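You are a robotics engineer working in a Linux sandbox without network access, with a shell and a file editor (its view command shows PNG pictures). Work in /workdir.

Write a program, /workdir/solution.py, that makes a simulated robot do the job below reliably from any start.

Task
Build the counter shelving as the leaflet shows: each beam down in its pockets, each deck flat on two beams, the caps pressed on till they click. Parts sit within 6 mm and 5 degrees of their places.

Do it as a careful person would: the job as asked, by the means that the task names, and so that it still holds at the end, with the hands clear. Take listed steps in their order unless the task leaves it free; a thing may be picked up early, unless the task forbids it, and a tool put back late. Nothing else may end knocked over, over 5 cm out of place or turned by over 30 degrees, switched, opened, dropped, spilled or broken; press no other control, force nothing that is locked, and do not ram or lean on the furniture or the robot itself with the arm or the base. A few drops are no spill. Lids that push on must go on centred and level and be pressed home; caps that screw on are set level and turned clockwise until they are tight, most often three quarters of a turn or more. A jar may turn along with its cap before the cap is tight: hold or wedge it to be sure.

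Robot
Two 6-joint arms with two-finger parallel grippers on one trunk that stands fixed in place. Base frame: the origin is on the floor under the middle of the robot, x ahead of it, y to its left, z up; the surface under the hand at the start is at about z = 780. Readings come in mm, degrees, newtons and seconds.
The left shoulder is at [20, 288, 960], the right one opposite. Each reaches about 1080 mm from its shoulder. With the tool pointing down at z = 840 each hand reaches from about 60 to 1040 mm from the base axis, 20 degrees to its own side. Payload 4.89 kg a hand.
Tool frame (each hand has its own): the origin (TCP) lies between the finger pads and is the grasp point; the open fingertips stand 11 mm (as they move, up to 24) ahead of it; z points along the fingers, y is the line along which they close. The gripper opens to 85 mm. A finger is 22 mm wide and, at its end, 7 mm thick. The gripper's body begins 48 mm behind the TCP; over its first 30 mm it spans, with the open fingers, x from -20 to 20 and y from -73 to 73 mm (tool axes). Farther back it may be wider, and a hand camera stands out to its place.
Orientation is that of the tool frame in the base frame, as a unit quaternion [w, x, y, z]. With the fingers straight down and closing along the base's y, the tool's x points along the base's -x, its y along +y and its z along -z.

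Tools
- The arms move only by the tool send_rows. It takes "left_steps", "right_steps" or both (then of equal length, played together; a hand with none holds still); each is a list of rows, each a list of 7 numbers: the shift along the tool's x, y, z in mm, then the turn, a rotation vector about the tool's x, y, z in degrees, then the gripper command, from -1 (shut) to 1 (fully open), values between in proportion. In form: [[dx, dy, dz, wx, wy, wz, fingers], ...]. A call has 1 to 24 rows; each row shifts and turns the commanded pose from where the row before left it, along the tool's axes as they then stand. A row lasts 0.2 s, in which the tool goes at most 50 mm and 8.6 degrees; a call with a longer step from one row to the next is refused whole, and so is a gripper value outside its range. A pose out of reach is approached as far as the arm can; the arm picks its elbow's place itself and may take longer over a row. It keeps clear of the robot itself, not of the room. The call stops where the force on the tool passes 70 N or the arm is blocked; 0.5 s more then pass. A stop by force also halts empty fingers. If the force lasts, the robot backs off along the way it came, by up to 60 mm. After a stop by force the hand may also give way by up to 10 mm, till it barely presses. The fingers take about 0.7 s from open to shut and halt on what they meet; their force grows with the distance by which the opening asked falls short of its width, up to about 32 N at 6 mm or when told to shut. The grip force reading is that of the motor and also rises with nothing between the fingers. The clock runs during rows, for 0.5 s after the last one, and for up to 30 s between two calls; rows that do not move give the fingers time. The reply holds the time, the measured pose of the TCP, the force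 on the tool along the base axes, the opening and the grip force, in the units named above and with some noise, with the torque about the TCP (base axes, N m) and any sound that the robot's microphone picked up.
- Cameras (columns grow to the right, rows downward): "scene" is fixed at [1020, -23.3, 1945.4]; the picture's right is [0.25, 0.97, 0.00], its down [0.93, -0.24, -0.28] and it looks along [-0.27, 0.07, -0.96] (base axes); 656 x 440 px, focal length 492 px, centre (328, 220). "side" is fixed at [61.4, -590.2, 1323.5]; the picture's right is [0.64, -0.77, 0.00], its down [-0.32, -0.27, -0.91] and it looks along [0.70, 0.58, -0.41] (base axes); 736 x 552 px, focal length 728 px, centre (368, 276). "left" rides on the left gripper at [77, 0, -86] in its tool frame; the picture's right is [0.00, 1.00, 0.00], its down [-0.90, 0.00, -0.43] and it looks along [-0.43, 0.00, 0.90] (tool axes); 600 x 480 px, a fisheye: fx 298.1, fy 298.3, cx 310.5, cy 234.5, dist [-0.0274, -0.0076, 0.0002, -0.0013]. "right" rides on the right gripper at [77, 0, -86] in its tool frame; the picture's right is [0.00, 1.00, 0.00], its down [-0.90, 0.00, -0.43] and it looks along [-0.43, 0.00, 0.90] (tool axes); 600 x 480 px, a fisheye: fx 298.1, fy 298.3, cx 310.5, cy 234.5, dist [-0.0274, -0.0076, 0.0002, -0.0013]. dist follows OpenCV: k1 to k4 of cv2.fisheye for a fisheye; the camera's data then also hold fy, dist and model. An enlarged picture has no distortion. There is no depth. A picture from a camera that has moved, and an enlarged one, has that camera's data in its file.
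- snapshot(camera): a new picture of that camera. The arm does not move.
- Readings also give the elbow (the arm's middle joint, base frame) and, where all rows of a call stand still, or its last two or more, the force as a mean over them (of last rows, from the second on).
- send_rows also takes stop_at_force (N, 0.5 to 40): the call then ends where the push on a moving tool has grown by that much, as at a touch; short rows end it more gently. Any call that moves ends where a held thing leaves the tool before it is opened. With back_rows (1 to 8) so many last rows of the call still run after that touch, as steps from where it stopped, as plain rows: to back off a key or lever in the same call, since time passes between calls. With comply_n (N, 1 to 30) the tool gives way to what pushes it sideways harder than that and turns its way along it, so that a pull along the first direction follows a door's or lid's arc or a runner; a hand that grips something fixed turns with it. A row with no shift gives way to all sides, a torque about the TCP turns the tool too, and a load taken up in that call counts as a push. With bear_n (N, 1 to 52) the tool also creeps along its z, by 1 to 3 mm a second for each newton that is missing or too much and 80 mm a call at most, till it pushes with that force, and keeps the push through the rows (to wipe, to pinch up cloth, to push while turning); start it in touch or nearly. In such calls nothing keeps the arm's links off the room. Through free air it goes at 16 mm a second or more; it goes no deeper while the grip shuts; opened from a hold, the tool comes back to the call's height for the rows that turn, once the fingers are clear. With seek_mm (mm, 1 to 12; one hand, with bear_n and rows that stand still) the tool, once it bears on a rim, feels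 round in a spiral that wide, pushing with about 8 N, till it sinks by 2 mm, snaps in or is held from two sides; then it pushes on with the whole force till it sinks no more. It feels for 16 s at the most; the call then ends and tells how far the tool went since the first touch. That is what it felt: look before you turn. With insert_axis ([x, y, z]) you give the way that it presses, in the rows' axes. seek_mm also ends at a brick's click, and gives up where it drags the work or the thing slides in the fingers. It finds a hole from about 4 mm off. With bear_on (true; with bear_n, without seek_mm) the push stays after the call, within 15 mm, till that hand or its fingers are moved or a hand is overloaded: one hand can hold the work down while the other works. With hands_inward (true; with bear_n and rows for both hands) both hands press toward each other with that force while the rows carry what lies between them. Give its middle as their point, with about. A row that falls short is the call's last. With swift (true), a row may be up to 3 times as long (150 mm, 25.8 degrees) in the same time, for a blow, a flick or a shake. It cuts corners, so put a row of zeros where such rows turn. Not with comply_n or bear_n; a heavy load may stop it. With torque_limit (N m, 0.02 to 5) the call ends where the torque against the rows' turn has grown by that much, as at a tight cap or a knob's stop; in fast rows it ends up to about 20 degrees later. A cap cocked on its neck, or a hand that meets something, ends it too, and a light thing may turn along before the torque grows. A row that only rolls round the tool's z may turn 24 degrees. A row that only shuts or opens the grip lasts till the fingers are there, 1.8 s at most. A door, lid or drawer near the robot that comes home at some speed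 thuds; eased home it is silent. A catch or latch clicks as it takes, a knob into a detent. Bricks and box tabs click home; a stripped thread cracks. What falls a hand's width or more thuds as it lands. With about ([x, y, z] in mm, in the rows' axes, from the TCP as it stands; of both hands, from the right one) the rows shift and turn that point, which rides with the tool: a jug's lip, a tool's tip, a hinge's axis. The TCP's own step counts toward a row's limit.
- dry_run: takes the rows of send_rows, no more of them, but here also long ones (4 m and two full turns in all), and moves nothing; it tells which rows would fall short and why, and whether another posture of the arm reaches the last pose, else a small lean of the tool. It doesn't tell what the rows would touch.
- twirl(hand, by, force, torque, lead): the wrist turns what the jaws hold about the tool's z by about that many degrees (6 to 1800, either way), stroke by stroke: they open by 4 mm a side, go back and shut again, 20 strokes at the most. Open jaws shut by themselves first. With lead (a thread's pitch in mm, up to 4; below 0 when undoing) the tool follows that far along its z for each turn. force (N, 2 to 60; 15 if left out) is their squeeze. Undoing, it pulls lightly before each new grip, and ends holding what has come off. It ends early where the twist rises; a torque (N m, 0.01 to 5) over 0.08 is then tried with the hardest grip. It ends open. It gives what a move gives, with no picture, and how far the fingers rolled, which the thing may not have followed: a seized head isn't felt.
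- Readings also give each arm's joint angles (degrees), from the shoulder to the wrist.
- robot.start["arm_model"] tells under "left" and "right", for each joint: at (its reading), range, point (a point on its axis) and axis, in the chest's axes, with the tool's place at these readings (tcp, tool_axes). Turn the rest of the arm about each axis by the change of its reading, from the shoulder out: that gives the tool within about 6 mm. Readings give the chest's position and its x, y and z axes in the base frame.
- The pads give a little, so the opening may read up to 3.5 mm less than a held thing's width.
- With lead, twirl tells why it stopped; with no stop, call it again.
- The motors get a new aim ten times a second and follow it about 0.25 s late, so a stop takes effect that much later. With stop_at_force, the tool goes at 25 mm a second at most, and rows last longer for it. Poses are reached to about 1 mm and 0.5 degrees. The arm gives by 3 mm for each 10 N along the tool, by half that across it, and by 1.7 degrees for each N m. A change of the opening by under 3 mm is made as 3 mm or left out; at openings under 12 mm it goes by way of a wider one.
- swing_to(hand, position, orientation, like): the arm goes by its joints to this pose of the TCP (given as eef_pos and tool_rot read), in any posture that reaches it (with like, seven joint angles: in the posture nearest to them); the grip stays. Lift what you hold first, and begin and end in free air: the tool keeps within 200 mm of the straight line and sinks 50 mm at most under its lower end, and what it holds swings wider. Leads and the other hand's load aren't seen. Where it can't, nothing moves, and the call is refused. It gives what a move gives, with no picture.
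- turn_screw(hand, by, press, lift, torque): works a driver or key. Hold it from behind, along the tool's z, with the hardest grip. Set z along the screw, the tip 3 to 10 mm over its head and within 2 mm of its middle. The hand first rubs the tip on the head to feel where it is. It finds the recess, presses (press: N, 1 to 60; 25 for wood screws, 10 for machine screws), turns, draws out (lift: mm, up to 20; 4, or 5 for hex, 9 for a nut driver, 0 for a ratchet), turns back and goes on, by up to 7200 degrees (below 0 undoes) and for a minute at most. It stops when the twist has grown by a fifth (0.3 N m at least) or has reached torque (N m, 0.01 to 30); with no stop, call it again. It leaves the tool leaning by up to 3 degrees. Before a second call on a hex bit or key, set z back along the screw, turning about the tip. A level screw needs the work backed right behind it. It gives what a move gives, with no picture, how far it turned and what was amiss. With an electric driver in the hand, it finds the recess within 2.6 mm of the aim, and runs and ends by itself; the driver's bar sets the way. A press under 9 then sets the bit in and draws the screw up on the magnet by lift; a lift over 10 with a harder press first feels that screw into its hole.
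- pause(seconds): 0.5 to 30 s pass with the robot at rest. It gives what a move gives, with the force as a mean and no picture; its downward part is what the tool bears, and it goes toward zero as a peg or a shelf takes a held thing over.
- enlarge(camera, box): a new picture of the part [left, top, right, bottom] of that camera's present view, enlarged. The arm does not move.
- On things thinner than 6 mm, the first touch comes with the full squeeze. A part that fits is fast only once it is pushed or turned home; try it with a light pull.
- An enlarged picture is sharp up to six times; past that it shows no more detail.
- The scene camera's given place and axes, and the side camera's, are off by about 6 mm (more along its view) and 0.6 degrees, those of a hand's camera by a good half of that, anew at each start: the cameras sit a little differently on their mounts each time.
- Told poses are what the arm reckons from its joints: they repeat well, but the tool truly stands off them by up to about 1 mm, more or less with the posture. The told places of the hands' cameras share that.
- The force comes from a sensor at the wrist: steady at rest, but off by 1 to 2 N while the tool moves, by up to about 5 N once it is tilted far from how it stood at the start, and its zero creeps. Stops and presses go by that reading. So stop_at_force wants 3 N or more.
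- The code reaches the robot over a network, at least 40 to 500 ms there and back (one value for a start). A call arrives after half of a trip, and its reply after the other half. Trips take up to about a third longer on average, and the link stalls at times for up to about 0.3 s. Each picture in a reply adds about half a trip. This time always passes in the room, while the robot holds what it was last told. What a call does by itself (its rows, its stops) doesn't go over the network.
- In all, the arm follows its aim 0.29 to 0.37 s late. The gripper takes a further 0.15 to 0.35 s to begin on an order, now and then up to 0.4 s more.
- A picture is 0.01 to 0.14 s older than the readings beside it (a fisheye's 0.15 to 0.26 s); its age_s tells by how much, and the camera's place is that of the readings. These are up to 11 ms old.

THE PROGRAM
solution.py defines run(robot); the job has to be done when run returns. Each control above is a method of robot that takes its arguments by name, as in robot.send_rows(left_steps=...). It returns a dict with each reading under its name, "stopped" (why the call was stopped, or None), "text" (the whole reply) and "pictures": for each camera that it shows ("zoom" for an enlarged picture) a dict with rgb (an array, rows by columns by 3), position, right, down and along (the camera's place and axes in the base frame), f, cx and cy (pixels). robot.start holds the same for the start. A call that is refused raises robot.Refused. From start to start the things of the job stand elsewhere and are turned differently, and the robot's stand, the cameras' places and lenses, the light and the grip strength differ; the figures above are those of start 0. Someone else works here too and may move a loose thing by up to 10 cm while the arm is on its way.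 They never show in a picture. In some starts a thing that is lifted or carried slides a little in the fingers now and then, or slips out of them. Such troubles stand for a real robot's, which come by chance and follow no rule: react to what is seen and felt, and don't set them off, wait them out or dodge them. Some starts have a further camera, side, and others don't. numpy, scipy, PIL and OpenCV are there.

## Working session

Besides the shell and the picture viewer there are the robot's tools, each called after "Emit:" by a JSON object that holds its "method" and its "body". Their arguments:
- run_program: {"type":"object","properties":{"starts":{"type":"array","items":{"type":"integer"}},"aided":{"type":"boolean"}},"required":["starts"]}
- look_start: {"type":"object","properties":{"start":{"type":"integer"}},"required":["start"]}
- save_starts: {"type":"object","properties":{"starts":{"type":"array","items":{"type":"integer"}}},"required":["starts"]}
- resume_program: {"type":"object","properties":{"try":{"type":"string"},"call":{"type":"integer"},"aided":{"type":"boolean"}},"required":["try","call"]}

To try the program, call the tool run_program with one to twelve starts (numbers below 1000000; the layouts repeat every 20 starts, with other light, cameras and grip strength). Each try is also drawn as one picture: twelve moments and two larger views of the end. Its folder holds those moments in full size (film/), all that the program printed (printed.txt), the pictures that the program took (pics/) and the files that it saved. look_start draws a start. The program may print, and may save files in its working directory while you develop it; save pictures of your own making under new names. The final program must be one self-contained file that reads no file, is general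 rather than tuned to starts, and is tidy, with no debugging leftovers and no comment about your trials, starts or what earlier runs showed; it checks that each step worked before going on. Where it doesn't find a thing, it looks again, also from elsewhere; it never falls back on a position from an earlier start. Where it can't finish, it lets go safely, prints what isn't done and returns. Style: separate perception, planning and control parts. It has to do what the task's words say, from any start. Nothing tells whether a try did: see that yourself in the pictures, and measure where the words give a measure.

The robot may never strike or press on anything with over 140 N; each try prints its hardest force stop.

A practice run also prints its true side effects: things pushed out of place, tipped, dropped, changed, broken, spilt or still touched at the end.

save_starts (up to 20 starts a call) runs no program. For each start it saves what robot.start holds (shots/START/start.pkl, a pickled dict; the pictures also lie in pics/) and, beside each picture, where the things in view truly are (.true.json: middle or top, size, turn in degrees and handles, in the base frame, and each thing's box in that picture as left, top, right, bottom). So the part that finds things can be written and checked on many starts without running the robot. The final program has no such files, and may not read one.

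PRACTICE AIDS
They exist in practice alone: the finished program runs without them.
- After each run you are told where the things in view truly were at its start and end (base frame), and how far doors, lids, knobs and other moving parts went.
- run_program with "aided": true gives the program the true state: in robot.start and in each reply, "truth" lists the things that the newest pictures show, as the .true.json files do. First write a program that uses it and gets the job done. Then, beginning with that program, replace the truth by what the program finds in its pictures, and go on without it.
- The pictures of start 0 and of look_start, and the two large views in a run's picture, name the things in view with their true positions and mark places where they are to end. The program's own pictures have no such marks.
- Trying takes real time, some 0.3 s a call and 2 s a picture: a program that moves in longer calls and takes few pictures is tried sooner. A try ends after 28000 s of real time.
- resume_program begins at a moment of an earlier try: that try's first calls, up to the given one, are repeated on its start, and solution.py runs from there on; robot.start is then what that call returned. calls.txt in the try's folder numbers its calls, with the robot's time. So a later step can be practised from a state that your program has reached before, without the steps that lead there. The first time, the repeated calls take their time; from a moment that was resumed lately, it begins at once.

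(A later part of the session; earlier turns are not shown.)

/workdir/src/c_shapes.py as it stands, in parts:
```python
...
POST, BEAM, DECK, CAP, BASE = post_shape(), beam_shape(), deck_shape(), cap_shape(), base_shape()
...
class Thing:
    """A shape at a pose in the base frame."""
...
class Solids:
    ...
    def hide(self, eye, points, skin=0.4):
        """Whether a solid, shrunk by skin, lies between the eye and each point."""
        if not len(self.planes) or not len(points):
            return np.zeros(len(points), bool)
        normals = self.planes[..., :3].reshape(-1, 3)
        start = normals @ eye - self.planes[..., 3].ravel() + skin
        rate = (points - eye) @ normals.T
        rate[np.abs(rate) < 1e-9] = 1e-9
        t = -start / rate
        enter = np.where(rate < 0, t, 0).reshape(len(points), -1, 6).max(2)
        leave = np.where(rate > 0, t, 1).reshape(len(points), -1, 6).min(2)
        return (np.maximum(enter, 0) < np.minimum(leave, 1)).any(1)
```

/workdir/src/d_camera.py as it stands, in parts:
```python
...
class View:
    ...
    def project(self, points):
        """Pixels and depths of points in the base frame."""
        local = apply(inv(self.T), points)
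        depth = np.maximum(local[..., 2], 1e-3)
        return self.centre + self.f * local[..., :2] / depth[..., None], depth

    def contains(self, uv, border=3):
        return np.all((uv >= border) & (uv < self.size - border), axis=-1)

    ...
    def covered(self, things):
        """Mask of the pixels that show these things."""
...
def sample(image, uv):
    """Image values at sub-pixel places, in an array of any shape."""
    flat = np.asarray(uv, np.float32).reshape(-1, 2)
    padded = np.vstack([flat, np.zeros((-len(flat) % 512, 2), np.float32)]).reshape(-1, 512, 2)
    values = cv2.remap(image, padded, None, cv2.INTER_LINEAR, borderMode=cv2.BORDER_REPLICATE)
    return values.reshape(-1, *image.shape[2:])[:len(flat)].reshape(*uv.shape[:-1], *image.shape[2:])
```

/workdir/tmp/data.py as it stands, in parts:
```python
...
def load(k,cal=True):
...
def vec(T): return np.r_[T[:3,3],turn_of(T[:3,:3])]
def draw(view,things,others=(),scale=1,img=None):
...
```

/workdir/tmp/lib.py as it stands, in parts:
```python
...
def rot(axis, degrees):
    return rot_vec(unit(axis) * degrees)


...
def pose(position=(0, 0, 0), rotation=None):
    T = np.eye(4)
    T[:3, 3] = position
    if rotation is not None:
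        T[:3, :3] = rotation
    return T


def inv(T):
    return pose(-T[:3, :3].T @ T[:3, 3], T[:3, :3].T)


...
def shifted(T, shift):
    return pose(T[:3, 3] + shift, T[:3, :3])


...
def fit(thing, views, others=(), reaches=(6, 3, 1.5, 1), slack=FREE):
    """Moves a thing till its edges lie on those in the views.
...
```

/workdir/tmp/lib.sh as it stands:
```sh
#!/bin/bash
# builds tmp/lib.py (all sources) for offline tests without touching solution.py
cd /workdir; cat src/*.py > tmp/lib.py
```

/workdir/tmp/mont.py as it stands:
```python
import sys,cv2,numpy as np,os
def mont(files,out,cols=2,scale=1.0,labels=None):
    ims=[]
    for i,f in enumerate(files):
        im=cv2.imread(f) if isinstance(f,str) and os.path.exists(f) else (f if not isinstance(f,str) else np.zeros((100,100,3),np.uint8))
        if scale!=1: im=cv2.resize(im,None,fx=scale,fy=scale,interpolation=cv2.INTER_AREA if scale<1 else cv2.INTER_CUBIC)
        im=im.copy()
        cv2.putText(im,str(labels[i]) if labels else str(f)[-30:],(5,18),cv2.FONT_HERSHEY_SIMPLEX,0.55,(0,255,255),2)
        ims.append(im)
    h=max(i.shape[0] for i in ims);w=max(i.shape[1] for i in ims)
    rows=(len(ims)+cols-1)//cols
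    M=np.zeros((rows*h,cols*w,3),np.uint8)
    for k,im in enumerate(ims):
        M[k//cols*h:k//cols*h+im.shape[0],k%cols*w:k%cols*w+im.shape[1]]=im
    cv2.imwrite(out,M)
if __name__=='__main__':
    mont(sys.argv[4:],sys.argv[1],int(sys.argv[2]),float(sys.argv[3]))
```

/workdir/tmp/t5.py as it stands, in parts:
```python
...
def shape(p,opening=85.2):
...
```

```bash
cd /workdir/tmp && cat > t7.py <<'EOF'
from data import *
KIND={'shelving post':POST,'shelving beam':BEAM,'shelving deck':DECK,'post cap':CAP}
views,truth,cams=load(0); print(vec(cams['right'].correction),vec(cams['left'].correction))
things=[]
for x in truth:
    sh=KIND[x['name']]
    if sh is POST: print(x); continue
    T=pose(x['centre'],rot(Z,x['yaw']))
    if sh is DECK: T=shifted(T,-11.5*Z)
    t=fit(Thing(sh,T),views); things.append(t); print(x['name'],x['size'],x.get('tilt'),vec(inv(T)@t.T),round(t.score,2),round(t.support))
b=fit(Thing(BASE,pose((658,100,794))),views); print(vec(b.T),b.score); things.append(b)
mont([draw(views[1],things,things,3)[700:1500,300:1700],draw(views[7],things,things,3)[700:1500,300:1700]],'m1.png',1,1,'ab')
EOF
python3 t7.py
```

```text
[ 2.51  0.56 -5.46 -0.11  0.04  0.27] [-1.59  0.91 -6.02  0.03 -0.21  0.27]
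{'name': 'shelving post', 'centre': [956.0, -131.0, 794.0], 'size': [44.0, 14.0, 250.0], 'yaw': -108.0, 'tilt': 87, 'foot_top_z': [780.0, 808.0]}
{'name': 'shelving post', 'centre': [980.0, 3.0, 789.0], 'size': [44.0, 14.0, 250.0], 'yaw': -117.0, 'tilt': 89, 'foot_top_z': [780.0, 799.0]}
{'name': 'shelving post', 'centre': [726.0, -234.0, 821.0], 'size': [44.0, 14.0, 250.0], 'yaw': 72.0, 'tilt': 92, 'foot_top_z': [810.0, 833.0]}
{'name': 'shelving post', 'centre': [866.0, -162.0, 825.0], 'size': [44.0, 14.0, 250.0], 'yaw': 68.0, 'tilt': 92, 'foot_top_z': [810.0, 840.0]}
shelving beam [197.0, 8.0, 22.0] 0 [0. 0. 0. 0. 0. 0.] 0.0 0
shelving beam [197.0, 8.0, 22.0] 0 [0. 0. 0. 0. 0. 0.] 0.0 0
shelving beam [197.0, 8.0, 22.0] 0 [0. 0. 0. 0. 0. 0.] 0.0 0
shelving beam [197.0, 8.0, 22.0] 0 [0. 0. 0. 0. 0. 0.] 0.0 0
shelving beam [197.0, 8.0, 22.0] 0 [0. 0. 0. 0. 0. 0.] 0.0 0
shelving beam [197.0, 8.0, 22.0] 0 [0. 0. 0. 0. 0. 0.] 0.0 0
shelving deck [168.0, 88.0, 37.0] 0 [0. 0. 0. 0. 0. 0.] 0.0 0
shelving deck [168.0, 88.0, 37.0] 0 [0. 0. 0. 0. 0. 0.] 0.0 0
shelving deck [168.0, 88.0, 37.0] 4 [0. 0. 0. 0. 0. 0.] 0.0 0
post cap [26.0, 20.0, 18.0] 0 [0. 0. 0. 0. 0. 0.] 0.0 0
post cap [26.0, 20.0, 18.0] 0 [0. 0. 0. 0. 0. 0.] 0.0 0
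post cap [26.0, 20.0, 18.0] 0 [0. 0. 0. 0. 0. 0.] 0.0 0
[658. 100. 794.   0.   0.   0.] 0.0
```

View /workdir/tmp/m1.png

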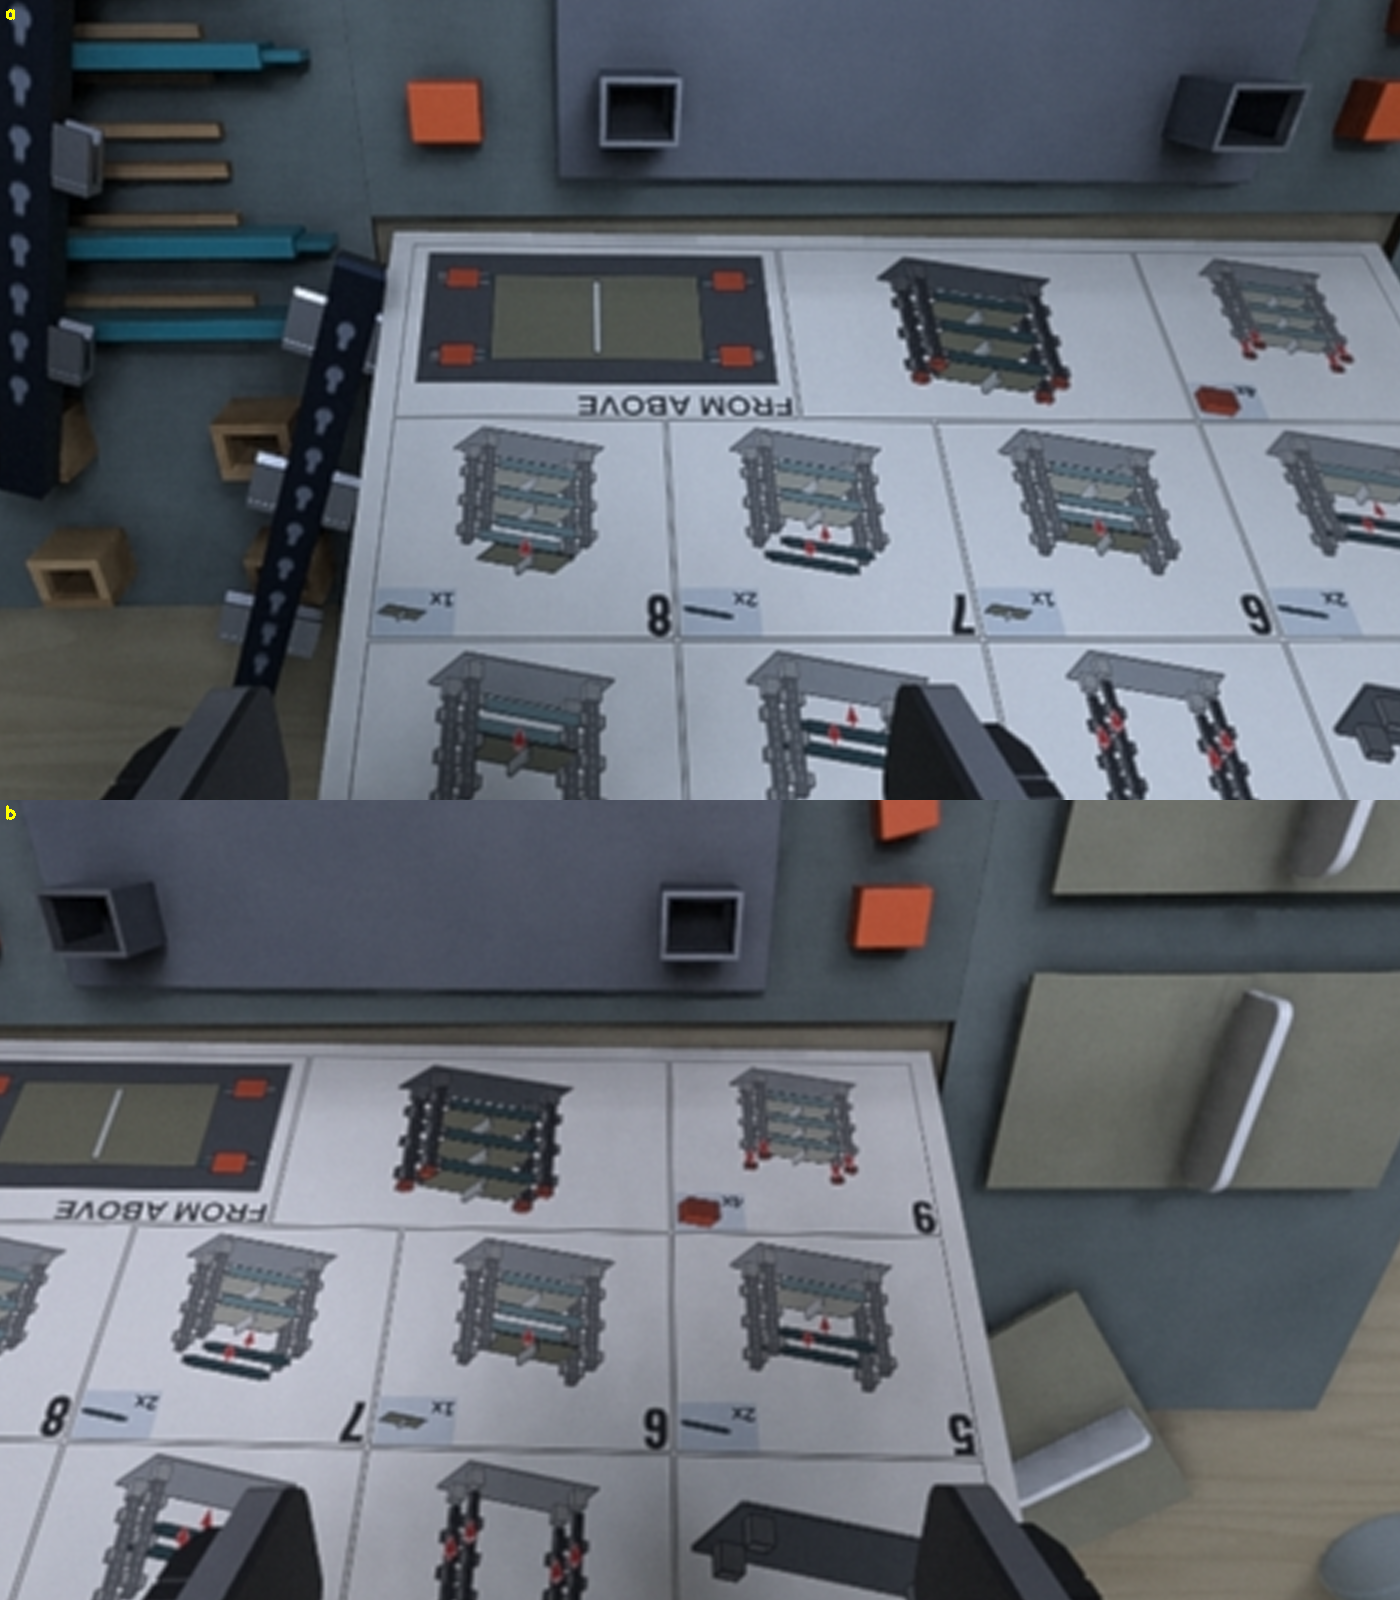

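```bash
cd /workdir/tmp && python3 - <<'EOF'
s=open('/workdir/src/c_shapes.py').read()
s=s.replace("        return (np.maximum(enter, 0) < np.minimum(leave, 1)).any(1)","        return ((enter > 0) & (enter < np.minimum(leave, 1))).any(1)")
open('/workdir/src/c_shapes.py','w').write(s)
EOF
python3 t7.py | tail -13
```

```text
shelving beam [197.0, 8.0, 22.0] 0 [ 1.62 -0.15  4.42 -4.13  2.56  0.55] 0.39 263
shelving beam [197.0, 8.0, 22.0] 0 [-0.55  0.61  4.61 -2.26 -0.52  0.  ] 0.59 365
shelving beam [197.0, 8.0, 22.0] 0 [ 0.01 -0.25 -0.65 -1.26  0.13  0.02] 0.69 444
shelving beam [197.0, 8.0, 22.0] 0 [ 1.23  1.37  5.02 -1.42 -0.25  0.25] 0.5 308
shelving beam [197.0, 8.0, 22.0] 0 [-0.16 -0.28  3.17 -2.21  0.18  0.05] 0.48 262
shelving beam [197.0, 8.0, 22.0] 0 [ 0.29  0.15  3.85 -4.32 -1.81  0.17] 0.51 262
shelving deck [168.0, 88.0, 37.0] 0 [ 0.68  0.03  1.06  0.39  0.13 -0.  ] 0.75 471
shelving deck [168.0, 88.0, 37.0] 0 [ 0.7  -0.1   0.75 -0.28  0.04  0.03] 0.75 546
shelving deck [168.0, 88.0, 37.0] 4 [ 1.23 -0.34 -0.   -0.07 -3.29 -0.19] 0.55 454
post cap [26.0, 20.0, 18.0] 0 [ 0.12 -0.34  0.89  3.98 -0.51 -0.62] 0.77 226
post cap [26.0, 20.0, 18.0] 0 [ 0.4   0.05  0.81  0.37  4.02 -1.29] 0.7 210
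post cap [26.0, 20.0, 18.0] 0 [ 0.02  0.16  0.97 -0.14 -1.81 -0.02] 0.76 214
[658.23  99.49 796.62   0.12   0.45  -0.53] 0.6760019771798436
```

View /workdir/tmp/m1.png

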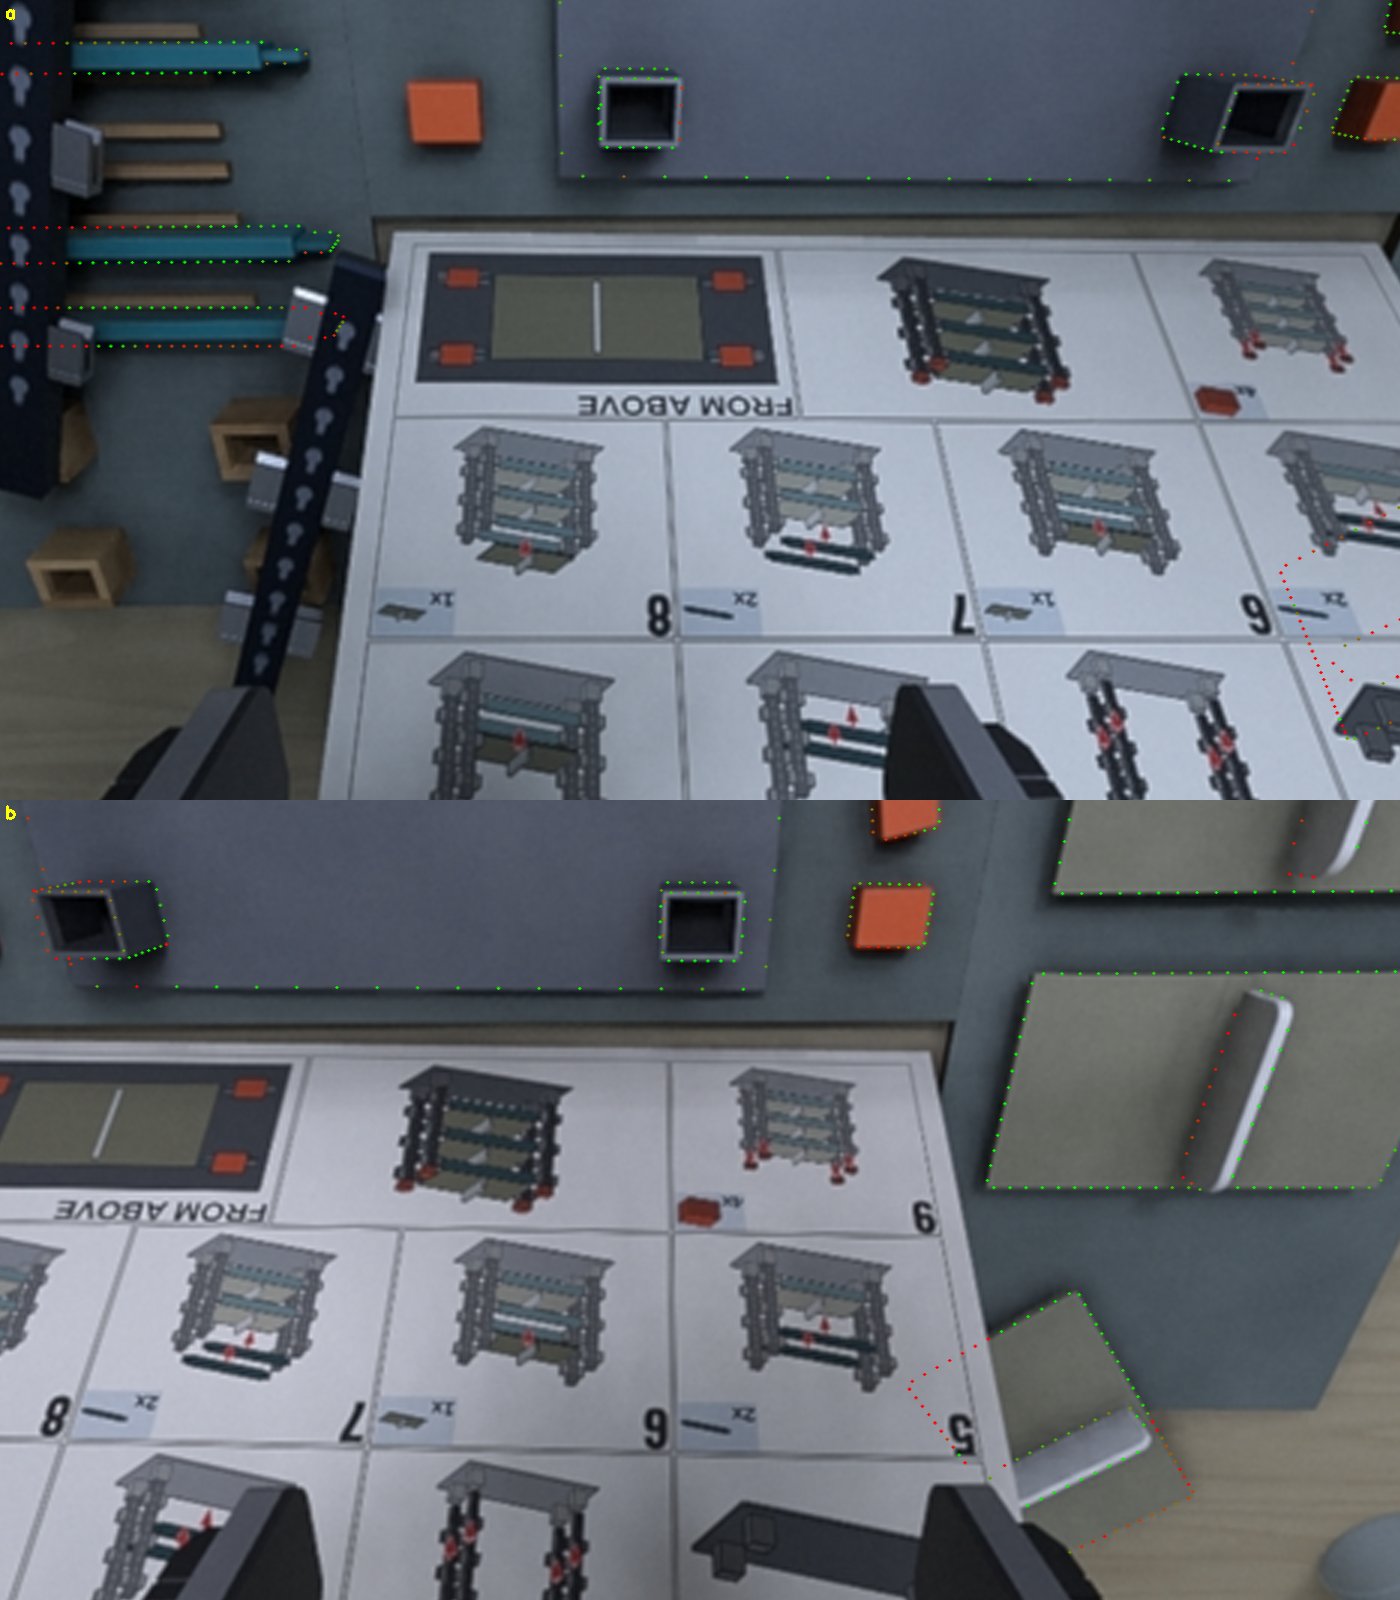

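```bash
cd /workdir/tmp && cat > t8.py <<'EOF'
from data import *
def crop(v,c,r,out=620):
    uv,d=v.project(np.array(c,float)); R=r*v.f/d
    M=np.array([[out/2/R,0,out/2-uv[0]*out/2/R],[0,out/2/R,out/2-uv[1]*out/2/R]])
    im=cv2.warpAffine(v.rgb[:,:,::-1],M,(out,out),flags=cv2.INTER_CUBIC)
    return np.clip((im/255)**0.6*290,0,255).astype(np.uint8)[::-1,::-1]
if __name__=='__main__':
    ims=[]
    for k,c in((0,(900,100,850)),(7,(1000,100,850)),(19,(1000,50,850))):
        views,truth,cams=load(k)
        ims+=[crop(views[4],np.add(c,(0,-100,0)),230),crop(views[10],np.add(c,(0,100,0)),230),crop(views[3],np.add(c,(0,-100,0)),230)]
    mont(ims,'m1.png',3,1,'abcdefghi')
EOF
python3 t8.py
```

```text
(no output)
```

View /workdir/tmp/m1.png

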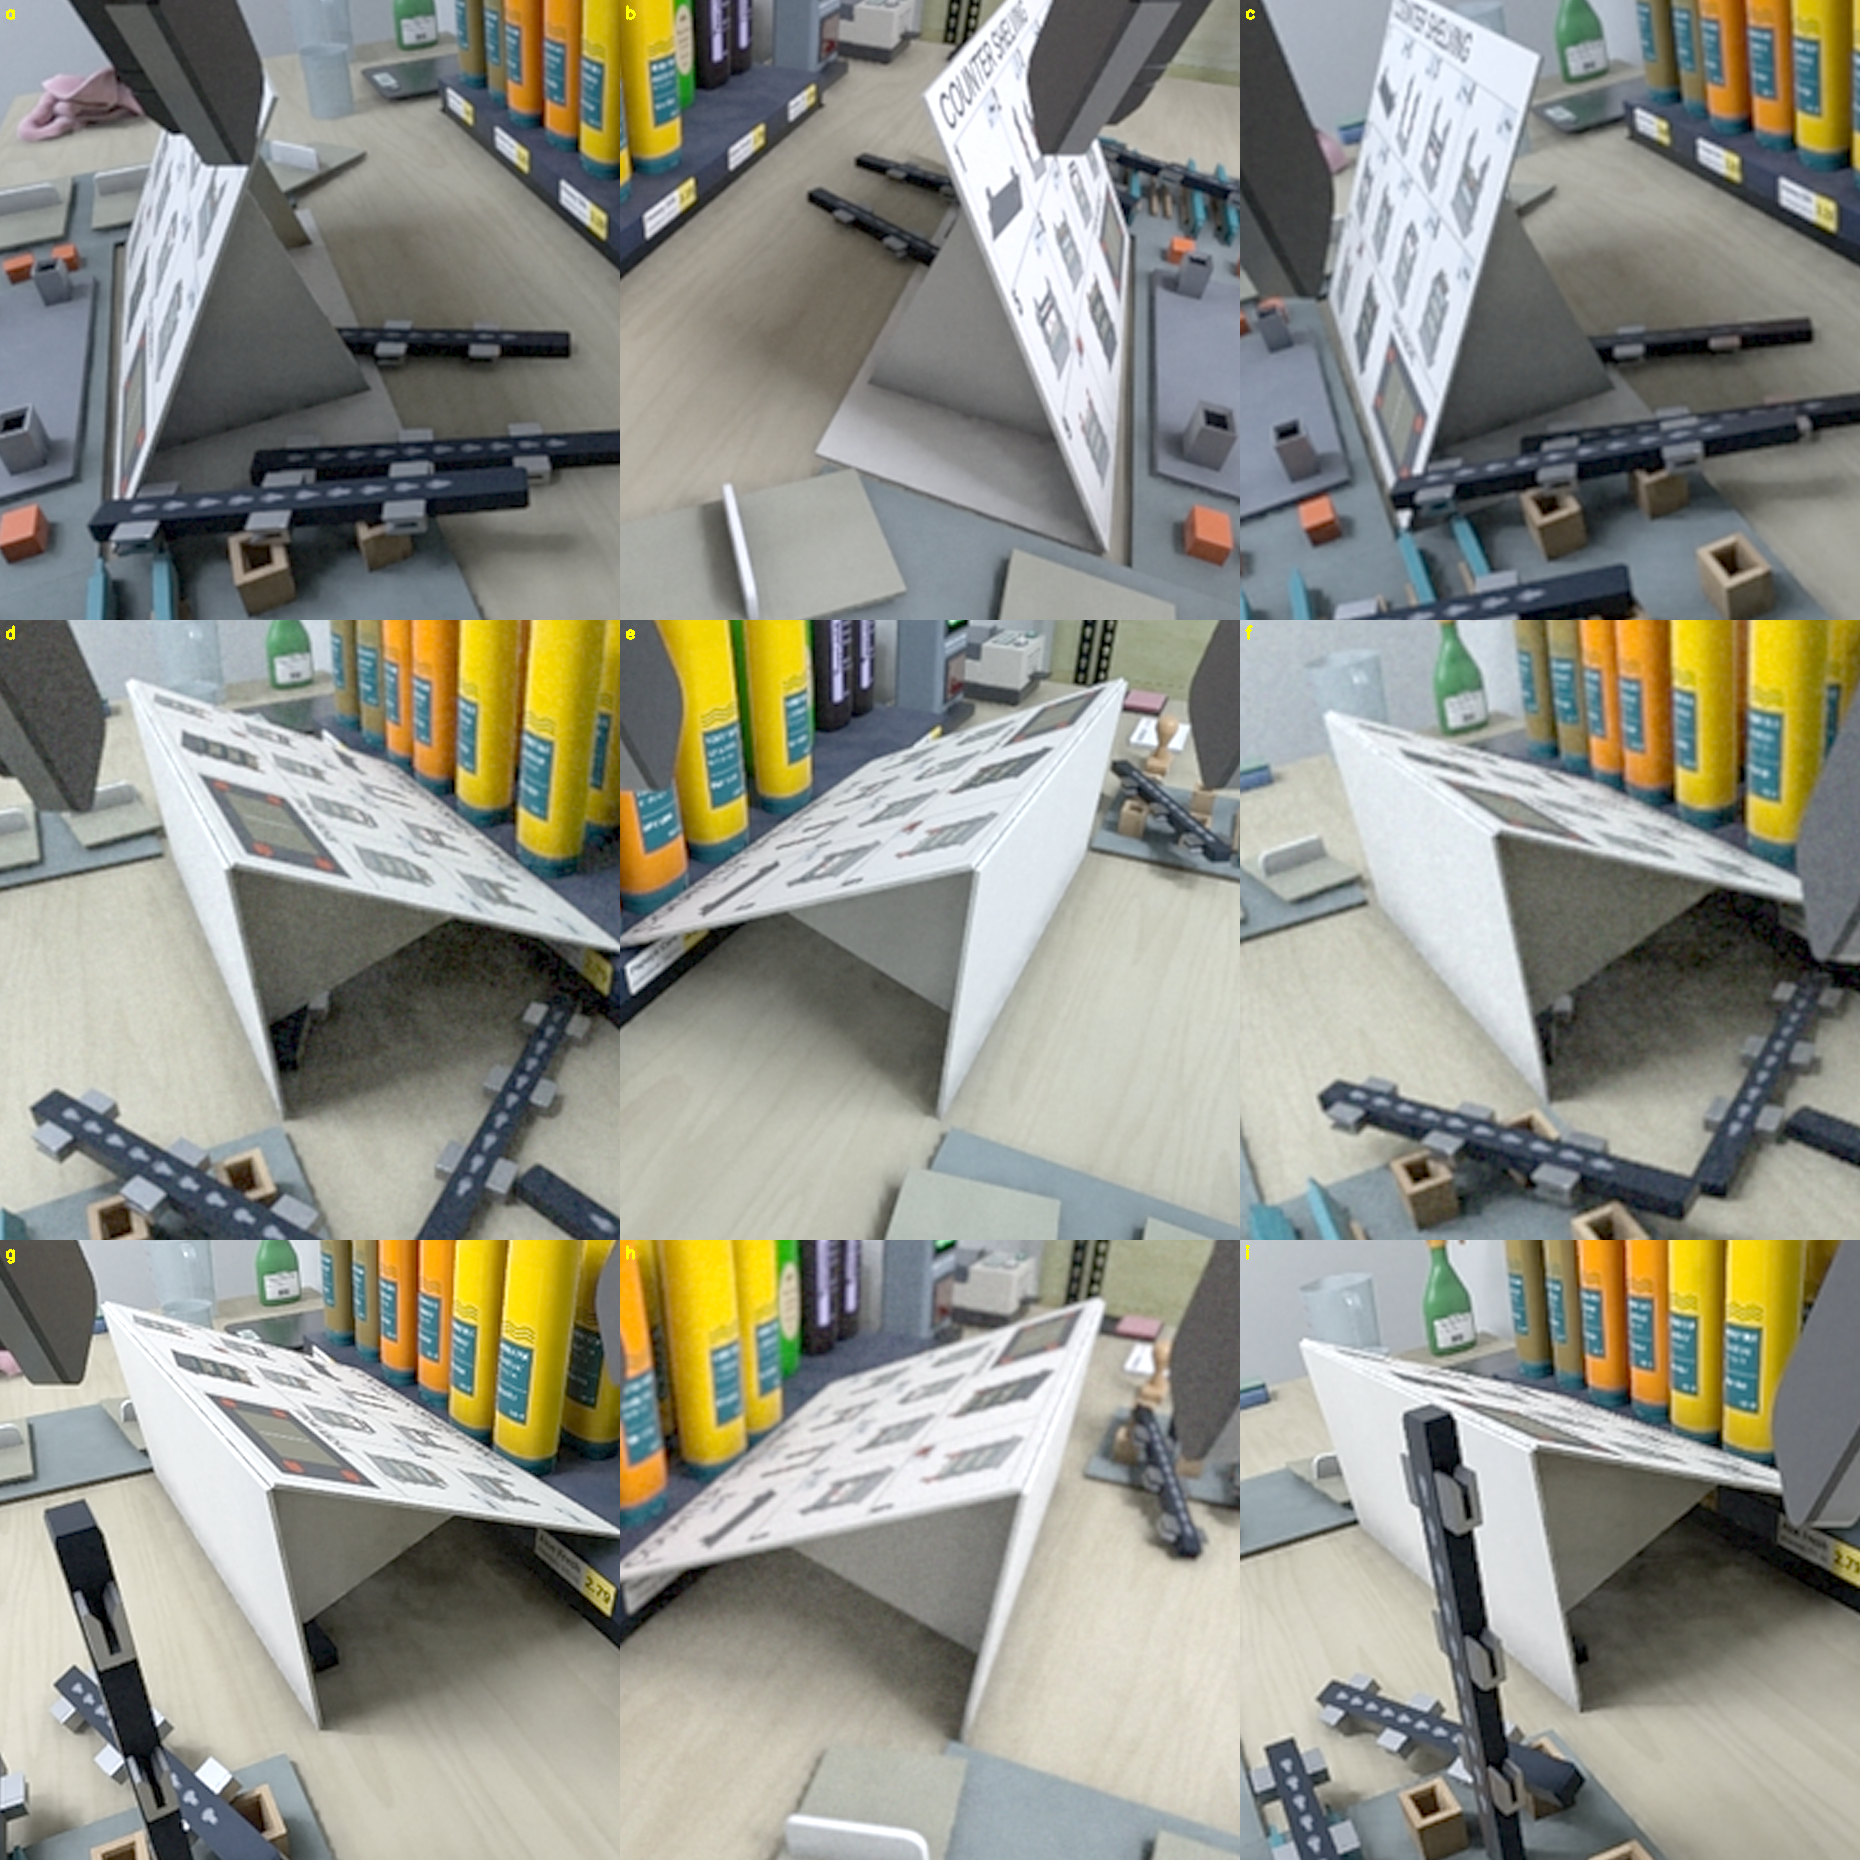

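```bash
cd /workdir/tmp && cat >> data.py <<'EOF'
def ortho(views,z,x0,x1,y0,y1,res=1.0,grid=50):
    xs=np.arange(x1,x0,-res); ys=np.arange(y1,y0,-res)
    P=np.stack([*np.meshgrid(xs,ys,indexing='ij'),np.full((len(xs),len(ys)),z)],-1); st=[]
    for v in views:
        uv,d=v.project(P); im=sample(v.rgb.astype(np.float32),uv)
        m=v.contains(uv)&(sample(cv2.dilate(v.covered(v.blockers),np.ones((9,9),np.uint8)),uv)==0)&(d>50)
        im[~m]=np.nan; st.append(im)
    import warnings
    with warnings.catch_warnings():
        warnings.simplefilter('ignore'); im=np.nan_to_num(np.nanmedian(st,0))
    im=np.clip((im/255)**0.7*300,0,255).astype(np.uint8)[:,:,::-1].copy()
    if grid:
        for x in np.arange(math.ceil(x0/grid)*grid,x1,grid):
            r=int((x1-x)/res); im[r:r+1,::4]=(0,255,255); cv2.putText(im,str(int(x)),(2,r-2),0,.45,(0,0,255),1)
        for y in np.arange(math.ceil(y0/grid)*grid,y1,grid):
            c=int((y1-y)/res); im[::4,c:c+1]=(0,255,255); cv2.putText(im,str(int(y)),(c+2,im.shape[0]-4),0,.45,(0,0,255),1)
    return im
EOF
python3 - <<'EOF'
from data import *
views,truth,cams=load(7)
a=ortho(views,788,540,1200,-520,700,1/1.5)
views,truth,cams=load(8)
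b=ortho(views[1:3]+views[5:6],794,580,800,-380,-100,1/3.,20)
c=ortho(views[1:6],818,780,1000,-380,-100,1/3.,20)
cv2.imwrite('m1.png',np.vstack([a,np.pad(np.hstack([b,c]),((0,0),(0,a.shape[1]-b.shape[1]-c.shape[1]),(0,0)))]))
EOF
```

```text
(no output)
```

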